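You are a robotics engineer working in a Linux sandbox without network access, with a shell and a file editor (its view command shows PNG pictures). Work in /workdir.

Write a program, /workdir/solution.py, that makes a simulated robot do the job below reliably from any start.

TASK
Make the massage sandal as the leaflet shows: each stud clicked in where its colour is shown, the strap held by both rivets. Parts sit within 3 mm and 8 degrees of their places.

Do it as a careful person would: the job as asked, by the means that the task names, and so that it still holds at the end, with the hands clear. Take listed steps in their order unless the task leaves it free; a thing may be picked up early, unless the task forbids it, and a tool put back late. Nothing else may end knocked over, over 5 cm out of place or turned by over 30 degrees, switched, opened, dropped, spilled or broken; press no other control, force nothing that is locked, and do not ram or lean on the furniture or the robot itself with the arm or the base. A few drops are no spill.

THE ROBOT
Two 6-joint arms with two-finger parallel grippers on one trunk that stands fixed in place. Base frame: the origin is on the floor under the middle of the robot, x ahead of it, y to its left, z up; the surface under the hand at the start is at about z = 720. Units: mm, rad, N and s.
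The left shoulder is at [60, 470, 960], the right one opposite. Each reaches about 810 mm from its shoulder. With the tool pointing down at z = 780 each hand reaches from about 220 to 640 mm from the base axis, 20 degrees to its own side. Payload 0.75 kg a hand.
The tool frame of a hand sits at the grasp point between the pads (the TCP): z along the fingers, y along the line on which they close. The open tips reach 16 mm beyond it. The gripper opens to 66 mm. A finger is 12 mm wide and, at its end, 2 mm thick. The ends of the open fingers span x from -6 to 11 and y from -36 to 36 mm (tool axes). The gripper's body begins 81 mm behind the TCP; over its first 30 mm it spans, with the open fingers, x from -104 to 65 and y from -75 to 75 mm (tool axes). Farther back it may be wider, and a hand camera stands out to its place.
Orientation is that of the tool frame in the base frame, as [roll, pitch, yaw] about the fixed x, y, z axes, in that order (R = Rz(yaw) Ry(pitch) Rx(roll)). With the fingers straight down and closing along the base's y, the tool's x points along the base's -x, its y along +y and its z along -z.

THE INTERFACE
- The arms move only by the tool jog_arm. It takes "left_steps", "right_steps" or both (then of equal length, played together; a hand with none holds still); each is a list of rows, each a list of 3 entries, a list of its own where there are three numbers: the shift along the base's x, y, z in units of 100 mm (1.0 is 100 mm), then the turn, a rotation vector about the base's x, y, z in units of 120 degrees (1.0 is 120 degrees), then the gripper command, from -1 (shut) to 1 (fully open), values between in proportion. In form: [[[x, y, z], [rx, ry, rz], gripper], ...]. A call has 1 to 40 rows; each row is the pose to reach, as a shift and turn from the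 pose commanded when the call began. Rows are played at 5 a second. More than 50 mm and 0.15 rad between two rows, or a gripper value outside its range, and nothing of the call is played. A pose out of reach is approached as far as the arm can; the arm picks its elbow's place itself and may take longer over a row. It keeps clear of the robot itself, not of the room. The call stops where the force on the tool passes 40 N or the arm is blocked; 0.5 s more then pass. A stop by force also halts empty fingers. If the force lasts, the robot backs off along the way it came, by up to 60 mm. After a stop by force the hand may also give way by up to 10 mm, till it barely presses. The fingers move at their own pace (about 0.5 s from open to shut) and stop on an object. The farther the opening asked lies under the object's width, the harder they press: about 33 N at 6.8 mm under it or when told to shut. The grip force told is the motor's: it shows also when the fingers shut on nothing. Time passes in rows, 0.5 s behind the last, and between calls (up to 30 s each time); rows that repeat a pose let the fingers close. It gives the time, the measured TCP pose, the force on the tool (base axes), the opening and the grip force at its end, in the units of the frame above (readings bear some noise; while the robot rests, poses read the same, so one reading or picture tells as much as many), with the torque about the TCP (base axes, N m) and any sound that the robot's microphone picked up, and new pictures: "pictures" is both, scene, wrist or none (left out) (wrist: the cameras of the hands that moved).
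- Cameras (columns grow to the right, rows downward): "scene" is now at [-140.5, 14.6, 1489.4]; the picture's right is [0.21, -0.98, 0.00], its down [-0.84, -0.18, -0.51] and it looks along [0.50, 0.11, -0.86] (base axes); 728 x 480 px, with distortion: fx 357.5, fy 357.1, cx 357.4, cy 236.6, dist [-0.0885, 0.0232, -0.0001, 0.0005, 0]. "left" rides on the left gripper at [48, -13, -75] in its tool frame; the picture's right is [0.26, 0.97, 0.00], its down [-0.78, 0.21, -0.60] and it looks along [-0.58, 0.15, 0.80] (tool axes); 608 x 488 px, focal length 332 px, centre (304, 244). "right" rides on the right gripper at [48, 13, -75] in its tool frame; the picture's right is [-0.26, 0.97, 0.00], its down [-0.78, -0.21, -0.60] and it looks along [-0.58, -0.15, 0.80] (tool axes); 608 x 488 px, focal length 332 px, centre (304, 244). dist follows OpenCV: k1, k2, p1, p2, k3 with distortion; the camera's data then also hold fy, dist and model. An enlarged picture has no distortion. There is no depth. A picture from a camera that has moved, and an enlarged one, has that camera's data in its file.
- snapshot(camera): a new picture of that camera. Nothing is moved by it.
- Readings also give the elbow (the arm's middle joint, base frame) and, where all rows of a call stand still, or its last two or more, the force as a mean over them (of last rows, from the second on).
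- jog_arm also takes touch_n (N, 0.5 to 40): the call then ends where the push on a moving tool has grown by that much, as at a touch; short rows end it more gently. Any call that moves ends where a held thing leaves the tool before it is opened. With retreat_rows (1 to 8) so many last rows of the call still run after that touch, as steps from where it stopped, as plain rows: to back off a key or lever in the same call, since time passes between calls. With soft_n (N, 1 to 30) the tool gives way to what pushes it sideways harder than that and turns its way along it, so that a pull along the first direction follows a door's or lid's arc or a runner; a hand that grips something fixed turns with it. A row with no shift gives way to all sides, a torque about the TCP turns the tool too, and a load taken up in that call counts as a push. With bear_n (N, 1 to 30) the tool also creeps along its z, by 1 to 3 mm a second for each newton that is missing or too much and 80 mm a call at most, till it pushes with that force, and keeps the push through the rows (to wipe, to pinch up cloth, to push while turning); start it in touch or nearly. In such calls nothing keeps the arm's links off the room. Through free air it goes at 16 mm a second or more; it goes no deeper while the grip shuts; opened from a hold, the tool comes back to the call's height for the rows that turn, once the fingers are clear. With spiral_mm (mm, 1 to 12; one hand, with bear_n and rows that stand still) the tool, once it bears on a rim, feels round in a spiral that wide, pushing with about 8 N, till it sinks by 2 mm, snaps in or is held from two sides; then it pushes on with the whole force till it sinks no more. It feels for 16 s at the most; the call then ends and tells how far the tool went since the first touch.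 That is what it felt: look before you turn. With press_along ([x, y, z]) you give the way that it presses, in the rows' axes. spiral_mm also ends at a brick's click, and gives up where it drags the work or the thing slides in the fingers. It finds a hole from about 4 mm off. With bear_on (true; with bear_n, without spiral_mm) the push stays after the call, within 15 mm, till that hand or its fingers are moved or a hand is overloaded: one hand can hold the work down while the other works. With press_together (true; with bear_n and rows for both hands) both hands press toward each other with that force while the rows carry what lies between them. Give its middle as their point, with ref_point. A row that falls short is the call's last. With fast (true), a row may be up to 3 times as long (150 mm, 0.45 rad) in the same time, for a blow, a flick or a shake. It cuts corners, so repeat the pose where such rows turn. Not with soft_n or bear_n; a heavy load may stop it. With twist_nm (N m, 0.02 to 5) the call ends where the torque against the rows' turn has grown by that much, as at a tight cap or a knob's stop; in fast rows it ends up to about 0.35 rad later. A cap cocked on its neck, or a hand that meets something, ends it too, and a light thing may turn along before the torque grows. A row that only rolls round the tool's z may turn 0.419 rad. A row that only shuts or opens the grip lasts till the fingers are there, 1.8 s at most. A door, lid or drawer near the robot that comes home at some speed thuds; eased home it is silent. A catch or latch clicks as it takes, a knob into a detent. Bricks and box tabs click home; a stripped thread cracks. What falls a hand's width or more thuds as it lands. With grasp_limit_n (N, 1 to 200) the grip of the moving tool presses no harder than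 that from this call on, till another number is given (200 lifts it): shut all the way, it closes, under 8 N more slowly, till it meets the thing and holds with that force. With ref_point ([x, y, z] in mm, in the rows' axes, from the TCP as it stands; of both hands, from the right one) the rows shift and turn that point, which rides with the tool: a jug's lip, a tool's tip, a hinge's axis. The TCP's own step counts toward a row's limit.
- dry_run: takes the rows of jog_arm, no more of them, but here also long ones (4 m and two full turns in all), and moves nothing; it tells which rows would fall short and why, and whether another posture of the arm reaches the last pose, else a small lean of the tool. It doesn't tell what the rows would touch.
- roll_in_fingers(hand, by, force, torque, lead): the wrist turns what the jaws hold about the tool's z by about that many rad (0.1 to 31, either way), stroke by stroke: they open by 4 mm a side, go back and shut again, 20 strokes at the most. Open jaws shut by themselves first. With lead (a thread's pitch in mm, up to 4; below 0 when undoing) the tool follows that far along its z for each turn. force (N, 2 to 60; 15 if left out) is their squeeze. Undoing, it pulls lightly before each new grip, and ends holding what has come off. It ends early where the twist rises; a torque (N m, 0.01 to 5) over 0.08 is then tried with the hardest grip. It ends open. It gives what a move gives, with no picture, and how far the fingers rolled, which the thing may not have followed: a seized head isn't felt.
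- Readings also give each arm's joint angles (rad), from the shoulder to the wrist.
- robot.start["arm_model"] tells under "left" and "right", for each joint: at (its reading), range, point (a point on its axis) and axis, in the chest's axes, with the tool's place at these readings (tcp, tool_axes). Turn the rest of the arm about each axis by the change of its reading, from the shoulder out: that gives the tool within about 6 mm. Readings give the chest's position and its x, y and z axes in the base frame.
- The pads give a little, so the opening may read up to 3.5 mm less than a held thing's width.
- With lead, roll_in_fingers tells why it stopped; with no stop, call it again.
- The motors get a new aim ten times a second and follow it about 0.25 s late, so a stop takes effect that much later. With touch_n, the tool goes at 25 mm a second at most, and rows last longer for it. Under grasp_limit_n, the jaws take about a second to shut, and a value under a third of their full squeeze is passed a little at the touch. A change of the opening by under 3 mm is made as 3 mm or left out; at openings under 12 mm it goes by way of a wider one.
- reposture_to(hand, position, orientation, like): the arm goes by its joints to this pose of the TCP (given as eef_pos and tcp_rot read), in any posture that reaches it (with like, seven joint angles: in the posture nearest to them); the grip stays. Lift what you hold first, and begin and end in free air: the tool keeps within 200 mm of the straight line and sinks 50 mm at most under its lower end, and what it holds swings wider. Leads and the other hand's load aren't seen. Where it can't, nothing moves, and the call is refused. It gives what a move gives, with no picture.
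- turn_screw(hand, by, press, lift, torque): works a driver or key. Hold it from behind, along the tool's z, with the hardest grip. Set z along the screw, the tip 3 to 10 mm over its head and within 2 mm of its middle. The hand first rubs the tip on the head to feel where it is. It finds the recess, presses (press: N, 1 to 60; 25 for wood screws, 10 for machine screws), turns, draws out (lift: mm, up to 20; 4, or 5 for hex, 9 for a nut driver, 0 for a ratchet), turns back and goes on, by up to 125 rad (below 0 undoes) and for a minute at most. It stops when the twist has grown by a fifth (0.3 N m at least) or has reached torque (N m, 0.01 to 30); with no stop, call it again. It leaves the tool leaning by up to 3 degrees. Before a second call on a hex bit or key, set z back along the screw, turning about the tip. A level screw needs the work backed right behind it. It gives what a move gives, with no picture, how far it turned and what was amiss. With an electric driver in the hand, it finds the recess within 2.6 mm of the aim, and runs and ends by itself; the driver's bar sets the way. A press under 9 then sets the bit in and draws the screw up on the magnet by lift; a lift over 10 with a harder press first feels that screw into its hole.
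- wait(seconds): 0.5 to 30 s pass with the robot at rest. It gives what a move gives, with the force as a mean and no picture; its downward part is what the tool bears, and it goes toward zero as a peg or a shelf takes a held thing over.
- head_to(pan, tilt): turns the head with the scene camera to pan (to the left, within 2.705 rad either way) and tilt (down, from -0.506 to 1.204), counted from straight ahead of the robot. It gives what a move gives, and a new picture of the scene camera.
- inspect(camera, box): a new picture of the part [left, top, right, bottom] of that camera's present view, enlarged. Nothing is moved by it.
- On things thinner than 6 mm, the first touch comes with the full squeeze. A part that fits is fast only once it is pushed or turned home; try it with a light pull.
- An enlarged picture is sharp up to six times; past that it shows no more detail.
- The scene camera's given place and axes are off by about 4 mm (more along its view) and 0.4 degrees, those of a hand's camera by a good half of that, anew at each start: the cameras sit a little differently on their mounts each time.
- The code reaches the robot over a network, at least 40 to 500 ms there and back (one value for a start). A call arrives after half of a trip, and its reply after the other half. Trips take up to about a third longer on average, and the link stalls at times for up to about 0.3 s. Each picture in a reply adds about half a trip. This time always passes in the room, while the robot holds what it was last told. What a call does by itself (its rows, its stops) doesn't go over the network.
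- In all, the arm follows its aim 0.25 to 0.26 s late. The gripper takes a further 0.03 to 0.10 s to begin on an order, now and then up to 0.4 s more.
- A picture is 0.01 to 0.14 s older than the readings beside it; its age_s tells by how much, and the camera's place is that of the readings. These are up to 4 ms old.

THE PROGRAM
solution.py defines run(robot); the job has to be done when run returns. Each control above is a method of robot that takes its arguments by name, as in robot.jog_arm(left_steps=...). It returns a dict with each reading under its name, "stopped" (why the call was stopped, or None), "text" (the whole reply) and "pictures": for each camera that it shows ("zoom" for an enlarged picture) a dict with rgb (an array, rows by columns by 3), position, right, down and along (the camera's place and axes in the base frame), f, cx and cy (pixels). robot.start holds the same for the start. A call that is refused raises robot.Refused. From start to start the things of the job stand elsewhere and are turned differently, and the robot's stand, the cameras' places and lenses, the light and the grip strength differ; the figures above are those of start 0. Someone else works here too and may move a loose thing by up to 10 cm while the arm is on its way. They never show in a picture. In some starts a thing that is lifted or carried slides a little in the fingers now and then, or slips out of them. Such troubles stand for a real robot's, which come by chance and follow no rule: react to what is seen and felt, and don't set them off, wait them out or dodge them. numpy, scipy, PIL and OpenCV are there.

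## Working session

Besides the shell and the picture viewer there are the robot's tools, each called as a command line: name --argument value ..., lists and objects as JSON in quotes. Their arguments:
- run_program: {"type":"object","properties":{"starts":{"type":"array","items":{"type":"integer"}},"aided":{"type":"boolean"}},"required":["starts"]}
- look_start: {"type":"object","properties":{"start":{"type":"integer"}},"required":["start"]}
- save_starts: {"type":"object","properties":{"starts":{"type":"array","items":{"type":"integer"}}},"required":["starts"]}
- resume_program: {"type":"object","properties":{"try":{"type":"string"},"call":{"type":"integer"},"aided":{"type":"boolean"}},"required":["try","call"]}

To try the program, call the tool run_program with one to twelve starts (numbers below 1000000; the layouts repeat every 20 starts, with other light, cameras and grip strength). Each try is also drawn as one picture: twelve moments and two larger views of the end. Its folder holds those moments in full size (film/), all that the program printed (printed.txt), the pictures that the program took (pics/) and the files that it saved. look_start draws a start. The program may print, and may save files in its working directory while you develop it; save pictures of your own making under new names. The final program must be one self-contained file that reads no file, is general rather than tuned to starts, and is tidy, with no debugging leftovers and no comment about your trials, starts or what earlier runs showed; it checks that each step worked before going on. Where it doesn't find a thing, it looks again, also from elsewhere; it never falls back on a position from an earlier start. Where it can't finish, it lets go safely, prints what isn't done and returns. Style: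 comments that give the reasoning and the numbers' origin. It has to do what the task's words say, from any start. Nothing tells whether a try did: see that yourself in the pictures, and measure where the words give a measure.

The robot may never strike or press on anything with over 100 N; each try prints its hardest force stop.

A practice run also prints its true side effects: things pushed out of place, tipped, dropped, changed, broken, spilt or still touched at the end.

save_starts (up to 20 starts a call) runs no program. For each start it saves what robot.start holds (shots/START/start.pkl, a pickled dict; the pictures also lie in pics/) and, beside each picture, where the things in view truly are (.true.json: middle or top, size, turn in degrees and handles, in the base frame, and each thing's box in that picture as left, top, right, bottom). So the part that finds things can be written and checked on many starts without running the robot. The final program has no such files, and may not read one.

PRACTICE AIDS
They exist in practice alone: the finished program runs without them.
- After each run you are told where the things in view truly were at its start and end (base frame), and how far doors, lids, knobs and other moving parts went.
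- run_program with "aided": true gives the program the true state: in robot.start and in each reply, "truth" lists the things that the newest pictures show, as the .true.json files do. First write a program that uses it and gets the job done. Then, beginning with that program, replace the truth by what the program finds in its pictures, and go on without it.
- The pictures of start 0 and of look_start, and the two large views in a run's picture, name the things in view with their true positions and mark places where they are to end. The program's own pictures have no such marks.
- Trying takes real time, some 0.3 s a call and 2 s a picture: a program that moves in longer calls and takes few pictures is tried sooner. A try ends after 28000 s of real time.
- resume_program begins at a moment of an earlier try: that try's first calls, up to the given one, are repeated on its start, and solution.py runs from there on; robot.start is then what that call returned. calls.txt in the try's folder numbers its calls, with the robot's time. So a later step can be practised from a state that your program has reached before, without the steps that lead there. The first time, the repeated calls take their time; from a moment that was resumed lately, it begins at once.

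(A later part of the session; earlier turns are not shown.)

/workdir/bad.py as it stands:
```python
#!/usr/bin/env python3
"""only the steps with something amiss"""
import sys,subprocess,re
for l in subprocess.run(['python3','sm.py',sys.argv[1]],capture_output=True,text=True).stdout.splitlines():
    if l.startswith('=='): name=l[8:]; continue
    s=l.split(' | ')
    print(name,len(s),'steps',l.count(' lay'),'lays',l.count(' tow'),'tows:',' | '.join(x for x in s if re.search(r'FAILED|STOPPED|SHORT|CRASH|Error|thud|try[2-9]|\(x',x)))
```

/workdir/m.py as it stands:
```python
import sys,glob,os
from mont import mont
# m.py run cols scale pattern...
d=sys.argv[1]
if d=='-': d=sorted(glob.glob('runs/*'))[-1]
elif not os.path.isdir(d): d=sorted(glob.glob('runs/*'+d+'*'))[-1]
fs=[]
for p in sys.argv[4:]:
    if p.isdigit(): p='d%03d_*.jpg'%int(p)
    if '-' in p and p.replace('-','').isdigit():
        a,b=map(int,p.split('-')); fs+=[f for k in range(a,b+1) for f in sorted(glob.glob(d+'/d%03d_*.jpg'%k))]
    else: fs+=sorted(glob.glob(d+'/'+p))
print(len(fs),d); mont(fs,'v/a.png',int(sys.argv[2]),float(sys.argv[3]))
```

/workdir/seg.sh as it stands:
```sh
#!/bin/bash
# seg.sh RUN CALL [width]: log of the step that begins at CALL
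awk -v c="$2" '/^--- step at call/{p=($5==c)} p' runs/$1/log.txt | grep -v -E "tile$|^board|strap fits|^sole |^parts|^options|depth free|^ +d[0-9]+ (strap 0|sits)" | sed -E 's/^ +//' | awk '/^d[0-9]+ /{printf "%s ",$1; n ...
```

```bash
cd /workdir && python3 bad.py 053; python3 feels.py 053; grep -h CHECKED runs/053_*/log.txt | wc -l; grep CHECKED runs/053_*/log.txt | cut -c1-200 | head -60
```

```text
053_start100 34 steps 13 lays 3 tows: @533 l re(432,260,743) a150 FAILED a red part is not where it was | @602 l re(428,240,740) a50 SET0 try2
053_start101 24 steps 8 lays 1 tows: @414 r ye(412,-118,738) a50 SET8 try2 | @689 strap l FAILED the strap is not where it was
053_start102 24 steps 6 lays 1 tows: @194 r ye(399,-283,738) a50 SET6 try2 | @295 r bl(408,-197,745) a20 STOPPED stopped in row 6 (right hand): the force on the tool passed it SET9 | @442 r ye(556,-218,732) a-140 w5.56 FAILED it is not where it was
053_start103 29 steps 8 lays 2 tows: @248 r bl(480,-146,736) a50 SET2 silent try2 | @631 r bl(395,-51,736) a50 SET9 silent try2 | @752 l re(297,45,740) a50 SET0 try2 | @889 r br(344,-329,736) a50 SET10 silent try2
053_start104 25 steps 8 lays 1 tows: @285 r ye(308,-205,738) a50 SET1 try3 | @489 r ye(536,-244,738) a-100 FAILED it is not where it was | @716 r bl(409,102,736) a50 felt FAILED the blue part has moved in the fingers | @939 r br(396,-265,736) a50 felt SET11 try2
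053_start105 28 steps 9 lays 1 tows: @384 l ye(359,141,738) a50 SET1 silent try3 | @647 r ye(480,28,738) a50 SET6 silent try2 | @763 r ye(399,-258,738) a50 FAILED it is not where it was
053_start106 25 steps 7 lays 1 tows: @0 r ye(477,-312,745) a30 SET4 silent try2 | @180 r ye(552,-356,738) a90 FAILED the yellow part does not look as it should | @757 r br(427,-262,745) a30 felt SET11 try2 | @844 r br(396,-206,736) a50 SET10 silent try2
053_start107 24 steps 7 lays 1 tows: @735 r br(487,-187,736) a50 FAILED it is not where it was
053_start108 33 steps 16 lays 2 tows: @448 l bl(366,186,736) a50 SET5 try3 | @1073 l br(353,190,736) a50 felt SET10 silent try2
053_start109 29 steps 9 lays 2 tows: @274 r ye(544,-354,738) a-90 FAILED the fingers do not get round a yellow part | @473 l ye(298,131,732) a140 w5.56 FAILED the fingers missed a yellow part | @566 l bl(463,192,736) a110 w5.56 FAILED the fingers missed a blue part | @586 l bl(459,190,736) a-110 w5.56 FAILED the fingers missed a blue part | @1050 l br(342,113,736) a50 felt SET11 try2
053_start110 23 steps 6 lays 1 tows: @677 r br(316,-193,736) a50 SET10 try2 | @777 r br(317,-218,736) a50 felt FAILED the brass part has moved in the fingers
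053_start114 27 steps 7 lays 1 tows: @594 r bl(407,122,736) a50 FAILED the blue part does not look as it should
brass -9 1.2 12 felt {} not {'retry': 12}
brass 1.2 2.5 1 felt {} not {'retry': 1}
brass 2.5 4 2 felt {} not {'retry': 2}
brass 4 5.4 12 felt {'ok': 3, 'fail': 1} not {'retry': 8}
brass 5.4 7.86 2 felt {'ok': 1} not {'retry': 1}
brass 7.86 30 20 felt {} not {'ok': 20}
stud -9 1.2 46 felt {'ok': 8, 'fail': 1} not {'retry': 37}
stud 1.2 2.5 17 felt {'ok': 6} not {'retry': 11}
stud 2.5 4 0 felt {} not {}
stud 4 5.4 0 felt {} not {}
stud 5.4 7.86 44 felt {} not {'ok': 44}
stud 7.86 30 62 felt {} not {'ok': 62}
15
runs/053_start100/log.txt:    CHECKED blue 7.29 0.03 0.18
runs/053_start101/log.txt:    CHECKED blue 8.84 0.05 -0.46
runs/053_start101/log.txt:    CHECKED red 7.57 0.07 1.04
runs/053_start101/log.txt:    CHECKED blue 7.34 0.06 -0.28
runs/053_start104/log.txt:    CHECKED blue 9.14 0.18 -1.99
runs/053_start104/log.txt:    CHECKED yellow 6.78 0.02 0.72
runs/053_start104/log.txt:    CHECKED brass 12.7 0.02 -0.47
runs/053_start106/log.txt:    CHECKED yellow 7.26 0.04 0.46
runs/053_start107/log.txt:    CHECKED blue 7.93 0.01 -0.13
runs/053_start108/log.txt:    CHECKED brass 11.2 0.16 2.92
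runs/053_start109/log.txt:    CHECKED red 6.81 0.02 1.16
runs/053_start109/log.txt:    CHECKED blue 7.19 0.12 0.65
runs/053_start109/log.txt:    CHECKED blue 7.67 0.1 -0.22
runs/053_start110/log.txt:    CHECKED blue 7.28 0.13 0.64
runs/053_start114/log.txt:    CHECKED yellow 7.98 0.03 0.29
```

```bash
cd /workdir && ./seg.sh 053_start104 716 220 | tail -50; echo ======; ./seg.sh 053_start110 777 220 | tail -50
```

```text
d303 sole [-0.79, -0.33, -0.4] [-0.04, 0.11, 0.08] 549 533.0
d304 tip [-0.1, 1.2, 4.7] [0.0, 0.02, -1.0] hole [23.0] [0.01, -0.06, -0.04]
ease [-0.27, -0.19, 0.18] [-0.6, 5.1, 0.2, 0.7, -4.2, -4.8] [0.0, 0.1, 0.9]
ease [-0.05, 0.32, 0.5] [0.7, 11.9, 0.0, 18.6, -2.8, -25.1] [0.9, -2.7, 4.0]
[stroke 1.5 [-0.   0.3]] 1627.9 [318.3, -106.8, 779.5] F [0.9, -2.7, 4.0] w 11.6  
[bear 1.8] 1630.4 [318.6, -106.9, 779.2] F [0.7, -1.8, 5.7] w 11.6  
d305 held [8.9, -0.2, 16.3] 48.48 -0.01 [51.0, 30.0] [45.0, 22.0] 15
d306 sole [-0.4, 0.15, 0.24] [-0.17, 0.05, -0.04] 355 333.0
d307 tip [0.47, 0.09, -0.76] [0.0, 0.1, -1.0] hole [3.0] [0.05, -0.11, -0.07]
SLIDE blue -2.58 off 2.49 0.0
miss [0.29, 0.32, -1.91] [0.0, -0.2, -3.1]
d308 held [10.1, 0.0, 15.1] 53.14 -0.0 [52.0, 32.0] [48.0, 32.0] 1
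d309 sole [3.2, 0.4, 1.5] [0.44, -0.42, -0.07] 685 667.0
d310 tip [-3.3, -0.6, 12.4] [0.01, -0.09, -1.0] hole [25.0] [0.01, -0.09, -0.03]
ease [-1.04, 0.1, 0.13] [0.9, 4.0, 0.0, 11.9, 0.9, -13.2] [1.3, 0.7, 1.3]
d311 held [9.9, -0.5, 14.8] 53.25 -0.0 [52.0, 32.0] [50.0, 32.0] 1
d312 sole [-2.1, -0.1, -1.1] [-0.24, 0.31, 0.04] 547 524.0
d313 tip [1.5, 0.3, 5.6] [0.01, -0.0, -1.0] hole [23.0] [0.01, -0.08, -0.04]
ease [-1.53, 1.12, 0.03] [0.6, 10.1, 0.0, 7.0, 1.8, -8.0] [0.4, -0.7, 1.1]
ease [-0.23, -1.58, -1.09] [-2.5, 0.0, 0.0, -1.6, -4.3, -3.7] [-0.6, -1.0, 2.8]
ease [0.35, 1.13, 1.27] [1.2, 1.2, 0.0, 12.4, 2.6, -12.3] [0.2, -0.1, 1.2]
ease [0.06, 1.31, 2.37] [-0.3, 9.8, 0.0, 5.5, -3.5, -10.4] [-0.4, -1.3, 6.4]
[stroke -0.4 [0.1 1.3]] 1648.2 [318.0, -103.3, 780.1] F [-0.4, -1.3, 6.4] w 11.6  
[bear -0.4] 1650.7 [318.0, -103.3, 780.1] F [0.9, 0.5, 6.5] w 11.6  
d314 held [9.9, -0.3, 15.1] 54.17 0.01 [52.0, 32.0] [49.0, 32.0] 1
d315 sole [-0.58, 0.06, -0.4] [-0.13, 0.04, -0.09] 435 412.0
d316 tip [0.4, 1.34, 0.66] [0.0, -0.01, -1.0] hole [16.0] [0.03, -0.11, -0.04]
SLIDE blue 2.15 off 3.36 0.0
miss [-0.81, 0.67, -0.72] [3.2, 2.0, -4.0]
d317 held [9.0, -0.4, 17.1] 54.55 0.01 [51.0, 32.0] [46.0, 32.0] 1
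d318 sole [0.29, 0.32, 0.35] [0.08, -0.04, -0.01] 665 649.0
d319 tip [0.3, -0.9, 13.6] [0.0, -0.01, -1.0] hole [24.0] [0.02, -0.06, -0.04]
ease [0.05, -0.28, 0.08] [-0.2, 7.0, -7.8, 0.2, -2.0, -1.6] [-3.3, -1.7, 2.0]
d320 held [8.9, -0.0, 16.9] 53.6 0.0 [49.0, 32.0] [48.0, 32.0] 1
d321 sole [-0.92, -0.0, -0.26] [-0.04, 0.1, 0.02] 540 527.0
d322 tip [0.6, -0.3, 4.6] [0.0, 0.02, -1.0] hole [23.0] [0.02, -0.05, -0.05]
ease [0.57, 0.11, 0.01] [0.5, 8.7, -2.7, 4.0, 2.1, -4.0] [-1.5, -1.5, 2.9]
ease [-0.48, 0.19, -0.28] [0.12, 1.5, -0.0, -0.56, 1.22, 1.31] [-1.9, -2.1, 2.1]
ease [-0.54, -0.1, -0.01] [-0.31, 0.06, -0.5, -0.81, -1.81, -0.34] [-3.3, -2.5, 2.1]
ease [0.36, 0.3, 1.59] [-0.1, 9.2, -4.8, 2.3, -1.3, -4.4] [-3.5, -3.3, 2.9]
[stroke 0.4 [0.4 0.3]] 1667.9 [319.6, -106.6, 779.6] F [-3.5, -3.3, 2.9] w 11.6  
[bear 0.5] 1670.4 [319.9, -106.3, 779.5] F [-4.4, -2.6, 2.8] w 11.6  
d323 held [9.1, -0.2, 16.6] 51.76 0.0 [51.0, 30.0] [47.0, 27.0] 1
d324 sole [0.25, 0.19, 0.18] [-0.06, -0.02, -0.07] 374 354.0
d325 tip [0.74, 0.48, -0.67] [-0.01, 0.05, -1.0] hole [4.0] [0.05, -0.09, -0.06]
SLIDE blue -2.28 off 2.0 -0.0
STOPPED stopped in row 5 (right hand): it sank and bears again, or is held from two sides; the commanded pose is now the measured one
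[felt 7.3 [ 0.5 -2.9]] 1676.8 [319.0, -108.2, 772.0] F [-2.1, -2.1, 2.9] w 11.6 stopped in row 5 (right hand): it sank and bears again, or is held from two sides; the com stopped in row 5 (right hand): it sank and bears 
d326 held [10.1, -0.2, 15.3] 74.5 0.02 [51.0, 34.0] [45.0, 1.0] 15
FAILED the blue part has moved in the fingers
======
d293 sole [3.7, -1.5, 0.1] [-0.21, 0.14, -1.05] 359 324.0
miss [-0.24, 0.23, -2.14] [-3.8, -3.8, 1.8]
d294 held [10.9, 0.1, 18.1] 47.45 -0.05 [34.0, 41.0] [31.0, 41.0] 1
d295 sole [0.72, 0.08, -0.27] [0.26, 0.3, 0.07] 295 282.0
d296 tip [-0.8, -0.0, 15.2] [-0.0, 0.01, -1.0] hole [30.0] [0.02, -0.25, 0.14]
ease [-0.73, 1.03, 1.2] [-0.1, 6.5, -4.5, 0.9, -2.1, -2.9] [-1.4, -2.9, 2.2]
d297 held [10.9, 0.1, 18.0] 47.13 -0.05 [49.0, 41.0] [44.0, 41.0] 1
d298 sole [-0.14, 0.25, 0.21] [-0.53, 0.07, 0.08] 399 364.0
d299 tip [-0.5, 1.1, 5.0] [0.0, 0.02, -1.0] hole [27.0] [-0.01, -0.34, 0.1]
ease [0.88, 0.7, -0.56] [-0.9, 4.4, -0.0, -2.6, -3.2, -2.5] [-1.4, -0.8, 1.2]
ease [-0.76, -0.17, -0.86] [-0.8, 0.0, -0.3, -2.3, 5.5, 5.5] [-2.2, -1.8, 1.1]
ease [-0.76, -0.17, -0.26] [-0.27, 0.22, -2.14, -1.26, -0.53, 0.39] [-4.5, -3.8, 1.3]
ease [1.37, 1.78, 2.75] [-0.2, 7.0, -4.5, 0.6, -2.5, -3.2] [-3.6, -2.6, 2.3]
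[stroke -0.7 [1.4 1.8]] 1566.3 [422.2, 1.6, 792.0] F [-3.6, -2.6, 2.3] w 10.9  
[bear -0.7] 1568.7 [422.6, 2.8, 791.9] F [-4.8, -3.6, 5.0] w 10.9  
d300 held [10.8, 0.1, 18.4] 48.9 -0.05 [43.0, 41.0] [38.0, 41.0] 1
d301 sole [0.26, 0.45, -0.18] [0.02, 0.01, -0.07] 384 337.0
d302 tip [1.5, 3.1, 0.6] [0.02, -0.01, -1.0] hole [22.0] [-0.02, -0.35, 0.06]
SLIDE brass 1.26 off 4.35 0.0
miss [1.2, 1.7, 4.7] [5.8, 3.9, -3.1]
miss [0.1, 0.07, -0.35] [1.6, 1.2, -3.6]
d303 held [10.5, -0.2, 19.5] 48.49 -0.05 [50.0, 41.0] [43.0, 41.0] 1
d304 sole [0.07, 0.55, -0.28] [0.48, -0.06, 0.0] 298 279.0
d305 tip [0.0, -0.2, 13.6] [-0.01, -0.01, -1.0] hole [29.0] [0.01, -0.25, 0.12]
ease [-0.59, -0.89, -0.26] [-0.7, 5.8, 0.0, -1.3, -3.9, -4.2] [0.0, 0.6, 0.7]
d306 held [10.3, 0.0, 19.4] 48.45 -0.05 [49.0, 41.0] [41.0, 41.0] 1
d307 sole [-0.31, 0.3, 0.15] [-0.57, 0.05, 0.03] 417 371.0
d308 tip [-0.5, -0.8, 3.7] [0.01, 0.01, -1.0] hole [27.0] [-0.01, -0.43, 0.11]
ease [-0.54, 0.04, 0.51] [0.5, 3.8, 0.0, 6.7, -5.5, -9.8] [-0.3, -0.4, 1.9]
ease [0.66, -0.11, -0.02] [-0.2, 1.7, 0.0, 1.1, -2.9, -3.9] [-0.1, 0.3, 1.6]
ease [-0.54, -0.6, -2.01] [0.4, 0.83, 0.8, 1.92, 0.61, -0.65] [-1.3, -1.4, 0.6]
ease [-1.06, -0.96, -1.61] [0.3, 2.4, 0.0, 4.9, -4.2, -7.5] [-2.0, -2.0, 1.8]
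[stroke 3.6 [-1.1 -1. ]] 1586.0 [420.3, -2.8, 788.0] F [-2.0, -2.0, 1.8] w 10.9  
[bear 4.2] 1588.3 [420.4, -2.0, 787.4] F [-1.7, -1.9, 6.5] w 10.8  
d309 miss [-1.65, 0.22, 2.62] [1.2, 1.5, -3.0]
d310 held [10.2, -0.0, 20.5] 52.6 -0.02 [48.0, 43.0] [43.0, 43.0] 1
d311 sole [-0.31, 1.01, -0.77] [0.31, 0.07, 0.09] 331 296.0
d312 tip [1.5, -0.9, 10.4] [-0.0, -0.09, -1.0] hole [28.0] [0.01, -0.34, 0.14]
ease [-0.59, -0.65, -0.75] [0.2, 3.2, 0.0, 11.4, -12.7, -22.2] [-2.8, -2.7, 1.3]
d313 held [10.0, -0.0, 20.4] 52.49 -0.02 [48.0, 43.0] [42.0, 43.0] 1
d314 sole [0.32, -0.26, 0.39] [-0.25, -0.07, -0.06] 428 381.0
d315 tip [-0.7, 0.02, 2.99] [-0.0, 0.01, -1.0] hole [27.0] [-0.21, -0.41, 0.09]
ease [0.21, 0.19, -0.29] [-0.2, 1.7, 0.0, 1.8, -3.3, -5.3] [1.4, 0.2, 0.3]
ease [0.04, -0.68, 0.27] [0.2, 7.0, 0.0, 4.5, -3.3, -8.0] [-2.4, -2.9, 2.7]
[stroke 1.7 [ 0.  -0.7]] 1600.1 [421.2, -5.0, 789.6] F [-2.4, -2.9, 2.7] w 10.8  
[bear 4.4] 1602.5 [421.2, -4.7, 786.9] F [-4.7, -3.9, 4.4] w 10.8  
STOPPED stopped in row 5 (right hand): it sank and bears again, or is held from two sides; the commanded pose is now the measured one
[felt 17.4 [ 0.2 -3.2]] 1620.0 [421.0, -8.4, 773.7] F [-0.8, -2.5, 4.4] w 10.9 stopped in row 5 (right hand): it sank and bears again, or is held from two sides; the com stopped in row 5 (right hand): it sank and bears a
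d316 held [3.9, 0.6, 19.3] 51.39 0.05 [39.0, 44.0] [30.0, 12.0] 15
FAILED the brass part has moved in the fingers
```

```bash
cd /workdir && python3 m.py runs/053_start104 3 1.0 323 326 327 && grep -n "FAILED the blue part has moved" -A40 runs/053_start104/log.txt | cut -c1-200; grep -n "def check_hold" -A32 src/f_skills.py
```

```text
3 runs/053_start104
1323:FAILED the blue part has moved in the fingers
1324---- step at call 794 t 1680.1 cpu 114.96
1325-board 11 [407.7, 44.1, 0.0] 0.28 [0.85, 0.07, -1.22] 0.43
1326-sole 16 23 [398.2, -80.7, 754.1] [-0.46, -0.25, 0.32] ([398.0, -74.0, 742.0], 0.0, 0)
1327-   strap fits [(1.4, 0, 0, 2), (0.02, -27, 1, -172), (-0.39, -12, -42, -168)]
1328-    d327 strap 1.40
1329-strap [455.5, 490.7, 752.1] [-0.8, 0.4, 2.37] ([459.0, 497.0, 753.0], 2.0, 0)
1330-    d328 tile
1331-    d329 tile
1332-    d330 tile
1333-parts [('br', 368, -165, 749), ('br', 392, -266, 736)] filled {0, 1, 3, 4, 5, 6, 7, 8, 9}
1334-LAY blue 6.29 [398.1, 18.6, 748.0] [1.0, 0.0, 0.08] [0.34, 0.01, -0.94]
1335-    arrived right [-0.2, -0.98, 0.65] [0.08, 0.06, -0.34]
1336-      miss [-1.6, -2.92, -1.05] [0.1, 0.5, 1.0]
1337-      miss [1.1, 1.38, -0.35] [3.7, 8.0, -2.9]
1338-  [laid 4.9] 1716.7 [400.2, 23.8, 753.0] F [-5.0, -7.0, 9.0] w 11.6  
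1339---- step at call 808 t 1720.9 cpu 117.92
1340-board 11 [407.7, 44.2, 0.0] 0.28 [0.85, 0.07, -1.21] 0.44
1341-sole 16 24 [398.2, -80.7, 754.1] [-0.45, -0.26, 0.32] ([398.0, -74.0, 742.0], 0.0, 0)
1342-   strap fits [(1.39, 0, 0, 2), (-0.08, -26, 1, -173), (-0.71, 0, 4, 52)]
1343-    d331 strap 1.39
1344-strap [455.5, 490.7, 752.1] [-0.72, 0.42, 2.37] ([459.0, 497.0, 753.0], 2.0, 0)
1345-    d332 tile
1346-    d333 tile
1347-    d334 tile
1348-parts [('bl', 406, 11, 739), ('br', 368, -165, 749), ('br', 392, -266, 736)] filled {0, 1, 3, 4, 5, 6, 7, 8, 9}
1349-sole cost [1.78]
1350-    arrived left [2.78, -1.35, 0.95] [-0.39, -0.07, -0.2]
1351-    kinds [('blue', 0.65)] blue
1352-    d335 examine blue 0.65
1353-examine blue 0.65 [413.6, 10.7, 736.5] [0.99, -0.1, -0.0] 730.0 seen-off [-1.8, 3.8, -5.8] ([412.0, 16.0, 737.0], -94.0, 90)
1354-hemmed set()
1355-options [('bl', 1.1)]
1356-PICK right blue [413.6, 10.7, 736.5] [0.99, -0.1, -0.0] tool [0.64, -0.07, -0.77] angle 50.0 width 13.0 26.0
1357-    arrived right [0.09, -0.67, 1.1] [0.02, 0.06, 0.23]
1358-    d336 part
1359-    part [-5.0, 19.2, 2.8] [1.0, 0.03, 0.03] [65.0, 30.0] [65.0, 30.0]
1360-      miss [0.24, 0.19, -0.85] [-1.8, -3.9, 2.4]
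1361-    d337 part
1362-    part [-0.7, -0.66, 0.67] [1.0, 0.04, 0.02] [65.0, 31.0] [65.0, 31.0]
1363-      ease [-0.97, -0.78, -1.43] [-0.6, 3.9, 0.0, -6.6, -8.0, 9.5] [-3.0, -7.3, 2.4]
310:        def check_hold(view=None):
311-            """A part that has moved needs a new plan. With its stem in the hole, its lean shows less well."""
312-            self.sight_held(arm, view)
313-            if (angle_between(arm.load[1][:, 2], planned[1][:, 2]) > (0.17 if depth() < 2.5 else 0.35)
314-                    or (planned[0] - arm.load[0]) @ planned[1][:, 2] > 4):
315-                raise Failed('the %s part has moved in the fingers' % arm.kind)
316-
317-        def sight(height):
318-            close = arm.look_at(mouth + UP * (height / 2 + 5), 50 + height)
319-            check_hold(close)
320-            self.sight_sole(arm, world.seat(k), False, close)
321-            # What counts in the end is where this one hole shows.
322-            pose, _, good = trace([arm.carried(close)], [world.rim(k)], world.sole, mouth,
323-                                  (0.7, 0.7, 0.3, 1e-4, 1e-4, 1e-4), arm.covers(), (0.8, 0.4))
324-            if good.sum() > 9:
325-                arm.correct(pose[0] + pose[1] @ world.seat(k), mouth)
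326-            elif k in self.doubted and height > 10 and self.stands(arm, close, k):
327-                world.filled.add(k)
328-                raise Failed('a %s part stands in that hole after all' % arm.kind)
329-            dump('close', close)  #DEV
330-            log('    tip', arm.place_of(tip()) - mouth, arm.held()[1][:, 2], 'hole', good, pose[0] - world.sole[0])  #DEV
331-            return arm.carried(close)
332-
333-        self.come_over_sole(arm, world.seat(k), mouth - upright() @ tip(), upright(), planner)
334-        for attempt in range(6):
335-            arm.bring(tip(), mouth + UP * 13, upright(), 3, pace=15)
336-            sight(13)
337-            arm.line(mouth + UP * 7.5 - upright() @ tip(), upright(), pace=8)
338-            arm.ease(tip(), mouth + UP * 4)
339-            sight(4)
340-            for height in (2, 1.5, 1):
341-                arm.ease(tip(), mouth + UP * height)
342-                if off() < 0.4:
```

View /workdir/v/a.png

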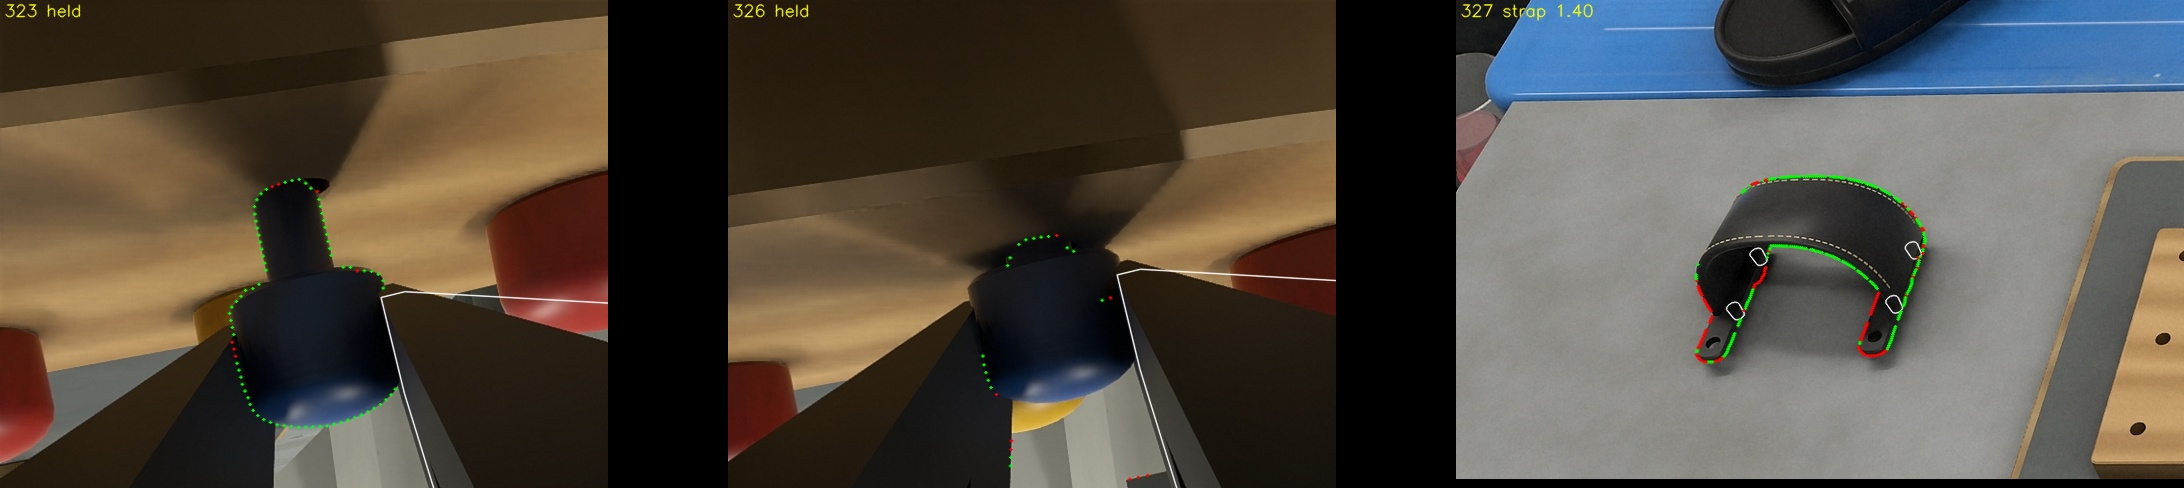

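```bash
cd /workdir && grep -n "def sight_held" -A48 src/f_skills.py; sed -n 285,430p src/f_skills.py
```

```text
146:    def sight_held(self, arm, view=None):
147-        """Finds how a part sits in the fingers. They centre it, but it may slide and swing."""
148-        shape, (centre, axes) = SHAPES[arm.kind], arm.held()
149-        view = view or arm.look_at(centre + axes[:, 2] * 2, 50)
150-        tool = arm.pose()[1]
151-        near = arm.fingers([-arm.side])
152-        fits = []
153-        # Seen end on, with its stem hidden, only a large swing shows.
154-        end_on = angle_between(centre - view.origin, axes[:, 2]) < 0.35
155-        swings = (0, 0.5, -0.5, 0.8, -0.8) if end_on else (0, 0.25, -0.25, 0.5, -0.5)
156-        for slide, swing in itertools.product((0, 3, 6), swings):
157-            middle = arm.place_of((arm.load[0] - arm.load[1][:, 2] * (5 + slide)) * (1, 0, 1))
158-            start = tool @ ry(hold_angle(tool, axes[:, 2]) + swing)
159-            fits.append(trace([view], shape.pieces, (middle + start[:, 2] * 5, start), middle,
160-                              (1.5, 0.3, 1.5, *((0.003, 0.003) if end_on else (0.025, 0.12)), 1e-3), near, (2.5, 1.5, 0.8, 0.4, 0.3)))
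161-            # Moved toward the camera or away from it, its outline is much the same. A move has to show clearly.
162-            pose, shown, good = max(fits, key=lambda f: f[2].sum() - 20 * angle_between(f[0][1][:, 2], axes[:, 2])
163-                                    - 1.5 * norm(f[0][0] - centre))
164-            if good.sum() > 0.88 * shown.sum():
165-                break
166-        # Its size tells its distance only to a millimetre or two, so that stays unless it has moved.
167-        old, new = centre + axes[:, 2] * shape.stem, pose[0] + pose[1][:, 2] * shape.stem
168-        kept = view.origin + (new - view.origin) * view.depth(old) / view.depth(new)
169-        log('    depth free-kept', view.depth(new) - view.depth(old), 'moved', norm(kept - old), angle_between(axes[:, 2], pose[1][:, 2]))  #DEV
170-        if norm(kept - old) < 1.5 and angle_between(axes[:, 2], pose[1][:, 2]) < 0.12:
171-            pose = pose[0] + kept - new, pose[1]
172-        arm.set_held(pose)
173-        dump('held', view, near)  #DEV
174-        log('    held', arm.load[0], np.degrees(hold_angle(tool, pose[1][:, 2])), arm.load[1][1, 2], shown, good, len(fits))  #DEV
175-        if good.sum() < 0.35 * shown[0]:        # the stem may be in its hole
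176-            raise Failed('the %s part in the hand does not look as it should' % arm.kind)
177-
178-    def sight_sole(self, arm, local, first, close=None):
179-        """Corrects the arm's pose by the holes and studs round a point of the sole."""
180-        world, point, view = self.world, self.world.on_sole(local), arm.look()
181-        (marks, pieces), hidden = world.marks(), arm.covers()
182-
183-        def fit(pose):
184-            return trace([view] + [close] * bool(close), pieces, pose, pose[0] + pose[1] @ local,
185-                         np.repeat((1.5, 0.015), 3), hidden, (2, 1.2, 0.6, 0.4))
186-
187-        fits = [] if first else [fit(world.sole)]
188-        if first or fits[0][2].sum() < 0.55 * fits[0][1].sum():
189-            spots = find_spots(view, 2 * int(7 * view.scale(point)) + 1, hidden)
190-            pose, seen = match_spots(view, spots, marks, world.sole, point, np.repeat((8, 0.05) if first else (4, 0.03), 3))
191-            log('    spots', len(spots), [int(m) for m in seen])  #DEV
192-            # Any two spots fit some pose. They count only if the rims bear them out.
193-            fits += [f for f in [fit(pose)] if len(seen) > 2 or len(seen) == 2 and f[2].sum() > 0.6 * f[1].sum()]
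194-        if not fits:
        self.travel(arm, position + UP * 45, axes, self.planner())
        arm.bring(np.zeros(3), position + UP * 8, axes, 3, pace=15)
        arm.bear(3, 2.4)
        state(arm, 'laid %.1f' % (arm.pose()[0] - position)[2])  #DEV
        arm.let_go(4)
        arm.rise(45)

    def set_in(self, arm, k, azimuth, slant):
        """Puts the part in the hand into hole k, leaning toward the azimuth, and presses it home."""
        world, shape, planner = self.world, SHAPES[arm.kind], self.planner()
        mouth, clicks, planned = world.on_sole(world.seat(k)), self.link.clicks, arm.load

        def tip():
            return arm.load[0] + arm.load[1][:, 2] * shape.stem

        def upright():
            axes = lean(azimuth, hold_angle(np.eye(3), arm.load[1][:, 2]))
            return turn_onto(axes @ arm.load[1][:, 2], lean(azimuth, slant)[:, 2]) @ axes

        def off():
            return norm((arm.place_of(tip()) - mouth)[:2])

        def depth():
            return mouth[2] - arm.place_of(tip())[2]

        def check_hold(view=None):
            """A part that has moved needs a new plan. With its stem in the hole, its lean shows less well."""
            self.sight_held(arm, view)
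            if (angle_between(arm.load[1][:, 2], planned[1][:, 2]) > (0.17 if depth() < 2.5 else 0.35)
                    or (planned[0] - arm.load[0]) @ planned[1][:, 2] > 4):
                raise Failed('the %s part has moved in the fingers' % arm.kind)

        def sight(height):
            close = arm.look_at(mouth + UP * (height / 2 + 5), 50 + height)
            check_hold(close)
            self.sight_sole(arm, world.seat(k), False, close)
            # What counts in the end is where this one hole shows.
            pose, _, good = trace([arm.carried(close)], [world.rim(k)], world.sole, mouth,
                                  (0.7, 0.7, 0.3, 1e-4, 1e-4, 1e-4), arm.covers(), (0.8, 0.4))
            if good.sum() > 9:
                arm.correct(pose[0] + pose[1] @ world.seat(k), mouth)
            elif k in self.doubted and height > 10 and self.stands(arm, close, k):
                world.filled.add(k)
                raise Failed('a %s part stands in that hole after all' % arm.kind)
            dump('close', close)  #DEV
            log('    tip', arm.place_of(tip()) - mouth, arm.held()[1][:, 2], 'hole', good, pose[0] - world.sole[0])  #DEV
            return arm.carried(close)

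        self.come_over_sole(arm, world.seat(k), mouth - upright() @ tip(), upright(), planner)
        for attempt in range(6):
            arm.bring(tip(), mouth + UP * 13, upright(), 3, pace=15)
            sight(13)
            arm.line(mouth + UP * 7.5 - upright() @ tip(), upright(), pace=8)
            arm.ease(tip(), mouth + UP * 4)
            sight(4)
            for height in (2, 1.5, 1):
                arm.ease(tip(), mouth + UP * height)
                if off() < 0.4:
                    break
            arm.ease(tip(), mouth - UP * 2)
            state(arm, 'stroke %.1f %s' % (depth(), np.round(arm.place_of(tip()) - mouth, 1)[:2]))  #DEV
            arm.bear(3, 1.6)
            state(arm, 'bear %.1f' % depth())  #DEV
            if depth() < 2.5:
                # A tip that rests beside the hole is level with it, which tells how far off along the view it is.
                view, seen = sight(0), arm.place_of(tip())
                slide = view.on_level(view.project(seen), mouth[2]) - seen
                if depth() < 1.2 and norm(slide) < 5:
                    arm.set_held((arm.held()[0] + slide, arm.held()[1]))
                log('    SLIDE', arm.kind, slide @ unit(seen - view.origin), 'off', off(), depth())  #DEV
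                # The tip's chamfer finds the hole from 1.2 mm off. Dragged from farther, a part may swing.
                if off() > 1.2 + 0.7 * attempt:
                    continue
            # The last third of a stem may go in only under pressure. Feeling round may
            # wrench a rivet's long stem in the fingers, so that is first set down anew.
            if depth() < 0.6 * shape.stem and (k in STUDS or attempt > 1):
                arm.feel(3 if depth() < 2.5 else 1.5)
                state(arm, 'felt %.1f %s' % (depth(), np.round(arm.place_of(tip()) - mouth, 1)[:2]))  #DEV
                if self.link.clicks == clicks:      # the hand also sinks if the part gives way in the fingers
                    check_hold()
                    log('    CHECKED', arm.kind, depth(), angle_between(arm.load[1][:, 2], planned[1][:, 2]), (planned[0] - arm.load[0]) @ planned[1][:, 2])  #DEV
            if depth() > 0.6 * shape.stem or self.link.clicks > clicks:
                break
            dump('missed', arm.look_at(mouth, 50))  #DEV
        else:
            raise Failed('the %s part does not go into its hole' % arm.kind)
        kind, arm.kind = arm.kind, None         # from here on it stays in the sole
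        world.filled.add(k)
        self.doubted.discard(k)
        self.silent.discard(k)
        if self.link.clicks == clicks:
            arm.press(26)       # the head slides in the fingers at about 22 N, which reads as 26
        arm.let_go(3)
        arm.rise(45)
        if self.link.clicks > clicks:
            world.clicked.add(k)
        log('SET', kind, k, k in world.clicked, 'attempt', attempt, truth(self.link, kind, mouth))  #DEV

    def stands(self, arm, view, k):
        """Whether a head shows upright over hole k. Pressed on, a part that has toppled could shoot off."""
        world, shape = self.world, SHAPES[KINDS[k]]
        centre = world.on_sole(world.seat(k) + UP * 2)
        pose, shown, good = trace([view], shape.pieces[:1], (centre, DOWN), centre, (0.7, 0.7, 2, 0.03, 0.03, 1e-3),
                                  arm.covers(), (2.5, 1.5, 0.8, 0.4))
        dump('stands', view)  #DEV
        log('    STANDS', KINDS[k], shown, good, pose[0] - centre)  #DEV
        return good.sum() >= max(0.85 * shown.sum(), 15) and norm((pose[0] - centre)[:2]) < 4.5

    def press_home(self, k):
        """Presses on the dome of a part that stands in hole k, with the fingers shut."""
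        world, planner = self.world, self.planner(k)
        local = world.seat(k) + UP * (SHAPES[KINDS[k]].height + 1)
        top, clicks = world.on_sole(local), self.link.clicks
        cost, arm, point, axes = planner.pressing(top)
        if cost == np.inf:
            raise Failed('a %s part cannot be pressed home' % KINDS[k])
        arm.opening = arm.width = 0
        self.come_over_sole(arm, local, top - axes @ point, axes, planner)
        # Drawn back along the fingers, the camera sees past their tips.
        for way in (axes[:, 2] * -28, UP * 4):
            arm.bring(point, top + way, axes, norm(way) / 4, pace=15)
            close = arm.look_at(top, 60)
            self.sight_sole(arm, local, False, close)
            if way[2] > 10 and k not in self.doubted and not self.stands(arm, arm.carried(close), k):
                self.doubted.add(k)
                world.filled.discard(k)
                raise Failed('a %s part does not stand in its hole' % KINDS[k])
        arm.bring(point, top + UP * 2, axes, 0.8, pace=8)
        arm.bear(3, 1.2)
        state(arm, 'dome %.1f' % (arm.place_of(point) - top)[2])  #DEV
        # Push fits take up to 25 N; a call stops by itself at 40 N.
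        if self.link.clicks == clicks:
            arm.press(36)
        arm.rise(45)
        if self.link.clicks > clicks:
            world.clicked.add(k)
            self.silent.discard(k)
        elif k in self.silent:      # pressed twice with all the force there is, so it may well be home
            world.clicked.add(k)
        else:
            self.silent.add(k)
            self.doubted.discard(k)
        log('PRESSED', k, k in world.clicked, k in self.silent, truth(self.link, KINDS[k], top))  #DEV
        if k not in world.clicked:
            raise Failed('a %s part did not click' % KINDS[k])
```

```bash
cd /workdir && wc -l src/*.py && sed -n '215,$p' src/e_plan.py | grep -v '#DEV'
```

```text
    83 src/a_geom.py
   115 src/a_kit.py
   509 src/b_vision.py
   419 src/c_arm.py
   432 src/d_world.py
   460 src/e_plan.py
   580 src/f_skills.py
   219 src/g_main.py
    66 src/z_dev.py
  2883 total
            world, best = self.world, (np.inf, None, None)
            for k in world.open_holes(kind) if HOLD_RANGE[0] < angle < HOLD_RANGE[1] else ():
                seat = world.on_sole(world.seat(k))
                own, other = (norm((seat - arm.shoulder * (1, s, 1))[:2]) for s in (1, -1))
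                # Far holes come first, while no stud stands before them; each arm keeps to
                # its end. Past 15 degrees the camera sees the stem under the head, while below
                # -8 the head hides both stem and hole.
                extra = (0.01 * (world.sole[0][0] + 120 - seat[0]) + 0.003 * (own - other + 400) - 4 * (k in world.hemmed)
                         + 4 * max(0, 0.3 - angle) + 14 * (angle < -0.15) + 3 * max(0, angle - 0.7))
                if within(world.on_board(rectangle(*np.outer(BOARD_HALF, (-1, 1)))), seat) < 0:
                    extra += 6      # pressing here would tip the sole over the board's edge
                for azimuth in AZIMUTHS:
                    best = cheapest([best, (self.ground.setting_cost(arm, seat, kind, azimuth, angle) + extra, k, azimuth)])
            self.known[key] = best

    def direct(self, part, tilts=TILTS):
        """The best grasp after which the part can be set in at once. It ends up a little straighter than planned."""
        return cheapest(g._replace(cost=g.cost + self.setting(g.arm, part.kind, 0.94 * hold_angle(g.axes, part.axis))[0])
                        for g in self.grasps(part, tilts))

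    def places(self, kind):
        """Free places on the board and ways to lie there that allow a direct grasp, best first."""
            grid = box(np.arange(-100, 101, 25), np.arange(-275, 276, 25), (BOARD,)).reshape(9, -1, 3)
            costs, parts = np.full((*grid.shape[:2], 12), np.inf), {}
            for cell in np.ndindex(costs.shape):
                spot = self.world.on_board(grid[cell[:2]])
                if self.ground.gap(spot + CIRCLE * 10).min() > -1:
                    parts[cell] = Part(kind, spot, -UP, BOARD).rest(heading(AZIMUTHS[2 * cell[2]]), BOARD)
                    costs[cell] = self.direct(parts[cell], TILTS[[0, -1]]).cost
            # It lands up to 10 mm off and may roll, so the places round should do too, and the edge be far.
            bad = np.pad(np.isinf(costs), 1, constant_values=True)[..., 1:-1] * 1.0
            costs += bad[2:, 1:-1] + bad[:-2, 1:-1] + bad[1:-1, 2:] + bad[1:-1, :-2]
            costs += np.maximum(70 - (BOARD_HALF - np.abs(grid[..., :2])).min(2, keepdims=True), 0) / 30
            self.known[kind] = sorted(((costs[cell], part) for cell, part in parts.items() if costs[cell] < np.inf),
                                      key=lambda option: option[0])
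        return self.known[kind]

    def laying(self, arm, kind, point, axis, opening, origin):
        """The best way to lay down a part that is held so and lay like origin: cost and the tool's pose."""
        leans = []
        for tilt in TILTS:
            along = lean(0, tilt) @ axis
            # Let go from 30 degrees it still falls onto its side, more surely if its stem is the lower end.
            if -0.55 < along[2] < 0.5:
                leans.append((max(-4 * along[2], 8 * along[2]) + 0.3 * abs(tilt), tilt, along))
        best = (np.inf, None, None)
        for extra, tilt, along in sorted(leans, key=lambda option: option[0])[:2]:
            height = BOARD + SHAPES[kind].rest_height(along)
            for later, part in self.places(kind):
                if later + extra > best[0]:
                    break
                axes = lean(azimuth_of(part.axis) - azimuth_of(along), tilt)
                position = np.r_[part.centre[:2], height] - axes @ point
                way = norm(part.centre - origin.centre)
                cost = later + extra + 0.004 * way + 6 * (way < 20 and part.axis @ origin.axis > 0.95)
                best = cheapest([best, (cost + self.ground.cost(arm, position + UP * 2, axes, opening), position, axes)])
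        return best

    def relay(self, part):
        """The best grasp after which the part can be laid down better."""
        best = Grasp(np.inf)
        for grasps in (self.grasps, self.cramped_grasps):
            tried = set()
            for g in sorted(grasps(part), key=lambda g: g.cost):
                axis = g.axes.T @ part.axis
                key = g.arm, g.width, *np.round(axis, 1)
                if key not in tried and g.cost < best.cost:
                    tried.add(key)
                    cost = self.laying(g.arm, part.kind, g.point, axis, g.opening, part)[0]
                    best = cheapest([best, g._replace(cost=g.cost + cost)])
            if best.cost < 11 and not self.ground.doubt:
                break
        return best

    def strap_cost(self, arm, pose, load):
        return self.ground.cost(arm, *tool_for(pose, load), FULL_OPENING, force=20)

    def strap_aside(self, arm, load):
        """The best place to set the strap down out of the way, and take it from later: cost and pose."""
        world, best = self.world, (np.inf, None)
        if 'aside' not in self.known:
            # The table beside the board's ends is bare. It ends 35 mm before the board does.
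            spots = world.on_board(box((-65, -25, 15, 60), (-500, -450, -400, 400, 450, 500), (TABLE,)))
            if world.studs_in() or self.ground.doubt > 1:       # on the board it can pass from arm to arm
                spots = np.r_[spots, world.on_board(box(range(-85, 90, 34), range(-135, 140, 30), (BOARD,)))]
            things = np.array([part.middle for part in world.parts] + [world.sole[0]])
            # From 15 degrees it falls onto its pegs. One that is upside down gets only as far as its edge.
            stances = [(extra, ry(pitch), -min(piece.at(0, ry(pitch))[:, 2].min() for piece in STRAP))
                       for extra, pitch in ((0, 0), (4, 0.25), (4, -0.25), (15, np.pi / 2))]
            self.known['aside'] = sorted((
                (extra + 6 * np.exp(-norm(things - spot) / 90).sum() + 0.003 * norm(spot - world.sole[0]),
                 (spot + UP * lift - rz(yaw) @ axes @ STRAP_MIDDLE * (1, 1, 0), rz(yaw) @ axes))
                for spot in spots if self.ground.gap(spot + CIRCLE * 45).min() > -1
                for yaw in AZIMUTHS[::2] for extra, axes, lift in stances), key=lambda option: option[0])
        for cost, pose in self.known['aside']:
            if cost < best[0]:
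                cost += self.strap_cost(arm, pose, load)
            if cost < best[0] and world.studs_in() and pose[1][2, 2] > 0.5:
                cost += min(self.strap_grasp(pose, False)[0], 20)
            best = cheapest([best, (cost, pose)])
        return best

    def strap_grasp(self, pose, aside):
        """The best hold on the strap, to set it aside or on the sole: cost, arm and hold."""
        best = (np.inf, None, None)
        for hold, arm in itertools.product(STRAP_HOLDS + RESCUE_HOLDS * aside, self.arms):
            cost = hold.cost + self.strap_cost(arm, pose, hold.load)
            if cost < best[0]:
                cost += self.strap_aside(arm, hold.load)[0] if aside else self.strap_cost(arm, self.world.sole, hold.load)
            best = cheapest([best, (cost, arm, hold)])
        return best

    def pressing(self, top):
        """The best way to press on a dome with shut fingers: cost, arm, point of the tool and its axes."""
        found = []
        for arm, azimuth, tilt in itertools.product(self.arms, AZIMUTHS, TILTS[2:]):
            axes, point = lean(azimuth, tilt), TIP + (TIP_HALF * np.clip(tilt / 0.3, -1, 1), 0, 0)
            found.append((self.ground.cost(arm, top - axes @ point, axes, 0, force=45) + 4 * abs(tilt), arm, point, axes))
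        return cheapest(found)

    def viewpoint(self, point, distance, arms):
        """An arm and a pose whose camera looks nearly straight down on a point ahead of the fingers."""
        found = []
        for arm, azimuth, tilt in itertools.product(arms, AZIMUTHS[::2], np.radians([-30, -15, 0, 15, 30])):
            axes = lean(azimuth, tilt)
            position = point - axes[:, 2] * distance
            sight = point - position - axes @ arm.lens.origin
            cost = (self.ground.cost(arm, position, axes, 40) + 3 * angle_between(sight, -UP)
                    + 0.2 * np.abs(arm.joints_for(position, axes) - arm.joints())[3:].max()
                    + 0.004 * norm(point - arm.shoulder))
            found.append((cost, arm, position, axes))
        return cheapest(found)

    def lookout(self, arm, position, axes):
        """A place near this one from which the hand's camera sees enough marks of the sole."""
        rows, found = self.world.marks()[0], []
        marks = self.world.on_sole(rows[:, :3])
        covers = [Hull(arm.lens, points) for points in [finger_hull(side, arm.width) for side in (1, -1)]
                  + [piece.at(*arm.load) for piece in pieces_of(arm.kind)]]
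        for shift in np.r_[np.zeros((1, 3)), CIRCLE[::4] * 30, CIRCLE[::3] * 60]:
            place = self.ground.hover(arm, position + shift, axes, arm.width)
            pixels = arm.lens.project((marks - place) @ axes)
            seen = arm.lens.inside(pixels, 35) & np.all([cover.outside(pixels) > 30 for cover in covers], 0)
            rays = place + axes @ arm.lens.origin - marks
            rays = marks + rays / norm(rays[:, :2])[:, None] * (rows[:, 3] + np.arange(4, 100, 5)[:, None])[..., None]
            seen &= self.ground.gap(rays, 0).min(0) > -3
            if not shift.any() or arm.slack(place, axes) > 0 and not arm.meets_plinth(arm.joints_for(place, axes), 15):
                found.append((norm(shift) / 70 - min(seen.sum(), 4), place))
        return cheapest(found)[1]

    def route(self, arm, goal):
        """Joint angles up to the goal. Where the hand would come near things, the shoulder lifts it."""
        start, points = arm.joints(), arm.bulk(max(arm.opening, arm.read('grip_width')))
        path = np.linspace(start, goal, int(np.abs((goal - start) * (20, 16, 12, 8, 8, 5)).max()) + 2)
        lifts = np.zeros(len(path))
        for k, q in enumerate(path):
            while lifts[k] < 0.8:
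                position, axes = arm.forward(q - np.eye(6)[1] * lifts[k])
                if self.ground.gap(position - arm.offset + points @ axes.T).min() > (13 if k in (0, len(path) - 1) else 25):
                    break
                lifts[k] += 0.02
        numbers = np.arange(len(path))
        path[:, 1] -= (lifts - 0.025 * np.maximum(np.abs(numbers - numbers[:, None]) - 1, 0)).max(1)
        return [*path, goal]


# The sole slides, and a stud spins in its hole. Pulled by a stud, the sole follows like a
# trailer; how readily it turns depends on the radius of gyration of its support (mm).
GYRATION = (60.0, 95.0)


def trail(yaw, lever, step, gyration):
    """The sole's yaw after a short step of the stud at lever. Places are complex numbers here."""
    return yaw + (np.conj(lever * np.exp(1j * yaw)) * step).imag / (gyration ** 2 + abs(lever) ** 2)


def strain(arm, places, pointing):
    """By about how many mm an arm is short of having its tips at these places of the sole, pointing so.

    It counts the reach, the wrist's range, and the plinth, from which the tips of a leaning hand keep 150 mm."""
    line = np.c_[places.real, places.imag, np.full(len(places), SOLE + 5)] - pointing * (HAND + TIP[2]) - arm.shoulder
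    reach = norm(line)[:, None]
    rise = UP - line * line[:, 2:] / reach ** 2
    forearm = line / 2 - rise / norm(rise)[:, None] * np.sqrt(np.maximum(FOREARM ** 2 - reach ** 2 / 4, 0))
    bend = np.arccos((forearm * pointing).sum(1) / norm(forearm))
    return np.max([0 * bend, reach[:, 0] - 588, 200 * (LOWEST[4] + 0.05 - bend), 200 * (bend + 0.05 - HIGHEST[4]),
                   PLINTH_FRONT + 30 + 160 * np.maximum(pointing[..., 0], 0) - places.real], 0)


def sole_cost(world, arms, places, yaws):
    """How badly the sole would lie at each of these poses."""
    holes = places[:, None] + np.exp(1j * yaws)[:, None] * (HOLES[:, 0] + 1j * HOLES[:, 1])
    near, far = np.sort([np.abs(holes - complex(*arm.shoulder[:2])) for arm in arms], 0)
    local = (holes - complex(*world.board[0][:2])) * np.exp(-1j * azimuth_of(world.board[1][:, 0]))
    # A part needs about 38 mm to the sole, here taken as 190 mm between two half circles, to be gripped.
    parts = np.array([complex(*part.middle[:2]) for part in world.parts if part.level < SOLE])
    parts = (parts - places[:, None]) * np.exp(-1j * yaws)[:, None]
    cost = (np.maximum(48 + 38 - np.abs(parts - np.clip(parts.real, -100, 90)), 0) ** 2).sum(1) / 15 ** 2
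    # The arch leaves room for a hand with a rivet only on the heel's side, up to 40 degrees
    # outward and 20 inward. The hand leans by 50 or 40 degrees, as it does to pick the rivet.
    for k in world.open_holes('brass'):
        cost += np.min([strain(arm, holes[:, k], np.c_[np.sin(tilt) * np.c_[np.cos(way), np.sin(way)], 0 * way - np.cos(tilt)])
                        for arm in arms for tilt, skew in ((0.87, 0.7), (0.87, 0.2), (0.87, -0.35), (0.7, 0.35), (0.7, -0.35))
                        for way in [yaws - skew * np.sign(HOLES[k, 1])]], 0) / 2
    # If no part can pass from arm to arm, a hole for it has to come to the arm that reaches it.
    for part in world.parts if world.stranded else ():
        shoulder = min((arm.shoulder for arm in arms), key=lambda shoulder: norm(shoulder - part.middle))
        own = np.abs(holes[:, world.open_holes(part.kind)] - complex(*shoulder[:2]))
        cost += np.maximum(own.min(1, initial=900) - 570, 0) / 10 * (part.kind != 'brass' or world.studs_in())
    # Pointing down, a hand reaches 585 mm from its shoulder; tilted, it reaches about 700.
    return (cost + (np.maximum(near - 530, 0) ** 2).mean(1) / 30 ** 2
            + np.maximum(near.max(1) - 585, 0) ** 2 / 25 ** 2 + (np.maximum(far - 620, 0) ** 2).mean(1) / 70 ** 2
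            + (np.maximum(np.abs(local.real) - BOARD_HALF[0] + 15, 0) ** 2).max(1) / 12 ** 2)


def plan_tow(world, arms, k, grasp, heights, guess=(0, 0, 0)):
    """As many pulls as guessed, on the stud in hole k, that bring the sole to a better pose: gain and pulls.

    Random pulls are played through with the trailer's law; the best breed the next round."""
    random = np.random.default_rng(k)
    blocked = cv2.distanceTransform((heights > BOARD + 3).astype(np.uint8), cv2.DIST_L2, 3)
    free = cv2.distanceTransform((heights <= BOARD + 3).astype(np.uint8), cv2.DIST_L2, 3)
    trouble = np.maximum(14 - (free - blocked) * Chart.cell, 0) ** 2 / 100
    lever = complex(*HOLES[k, :2])
    edge = np.r_[SOLE_EDGE, (SOLE_EDGE + np.roll(SOLE_EDGE, 1, 0)) / 2] @ [1, 1j, 0] - lever

    def outcome(pulls, gyration):
        pin = np.full(len(pulls), complex(*world.on_sole(HOLES[k])[:2]))
        yaw, worst = np.full(len(pulls), azimuth_of(world.sole[1][:, 0])), 0
        for step in np.repeat(pulls.T / 4, 4, 0):
            yaw, pin = trail(yaw, lever, step, gyration), pin + step
            rim = pin[:, None] + edge * np.exp(1j * yaw)[:, None]
            worst = np.maximum(worst, trouble[Chart.index(np.dstack([rim.real, rim.imag]))].max(1)
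                               + strain(grasp.arm, pin, grasp.axes[:, 2]) ** 2 / 20)
        return sole_cost(world, arms, pin - lever * np.exp(1j * yaw), yaw) + 2 * worst + 0.003 * np.abs(pulls).sum(1)

    best = np.outer((1, 0), guess).astype(complex)
    for scatter, count in ((70, 900), (30, 400), (14, 300), (6, 200)):
        noise = random.normal(0, scatter, (count, len(guess), 2)) @ [1, 1j]
        pulls = np.r_[best, best[random.integers(len(best), size=count)] + noise * (random.random(noise.shape) < 0.7)]
        costs = np.mean([outcome(pulls, gyration) for gyration in GYRATION], 0)
        best = pulls[np.argsort(costs)[:12]]
    return outcome(np.zeros((1, 3), complex), GYRATION[0])[0] - costs.min(), best[0]
```

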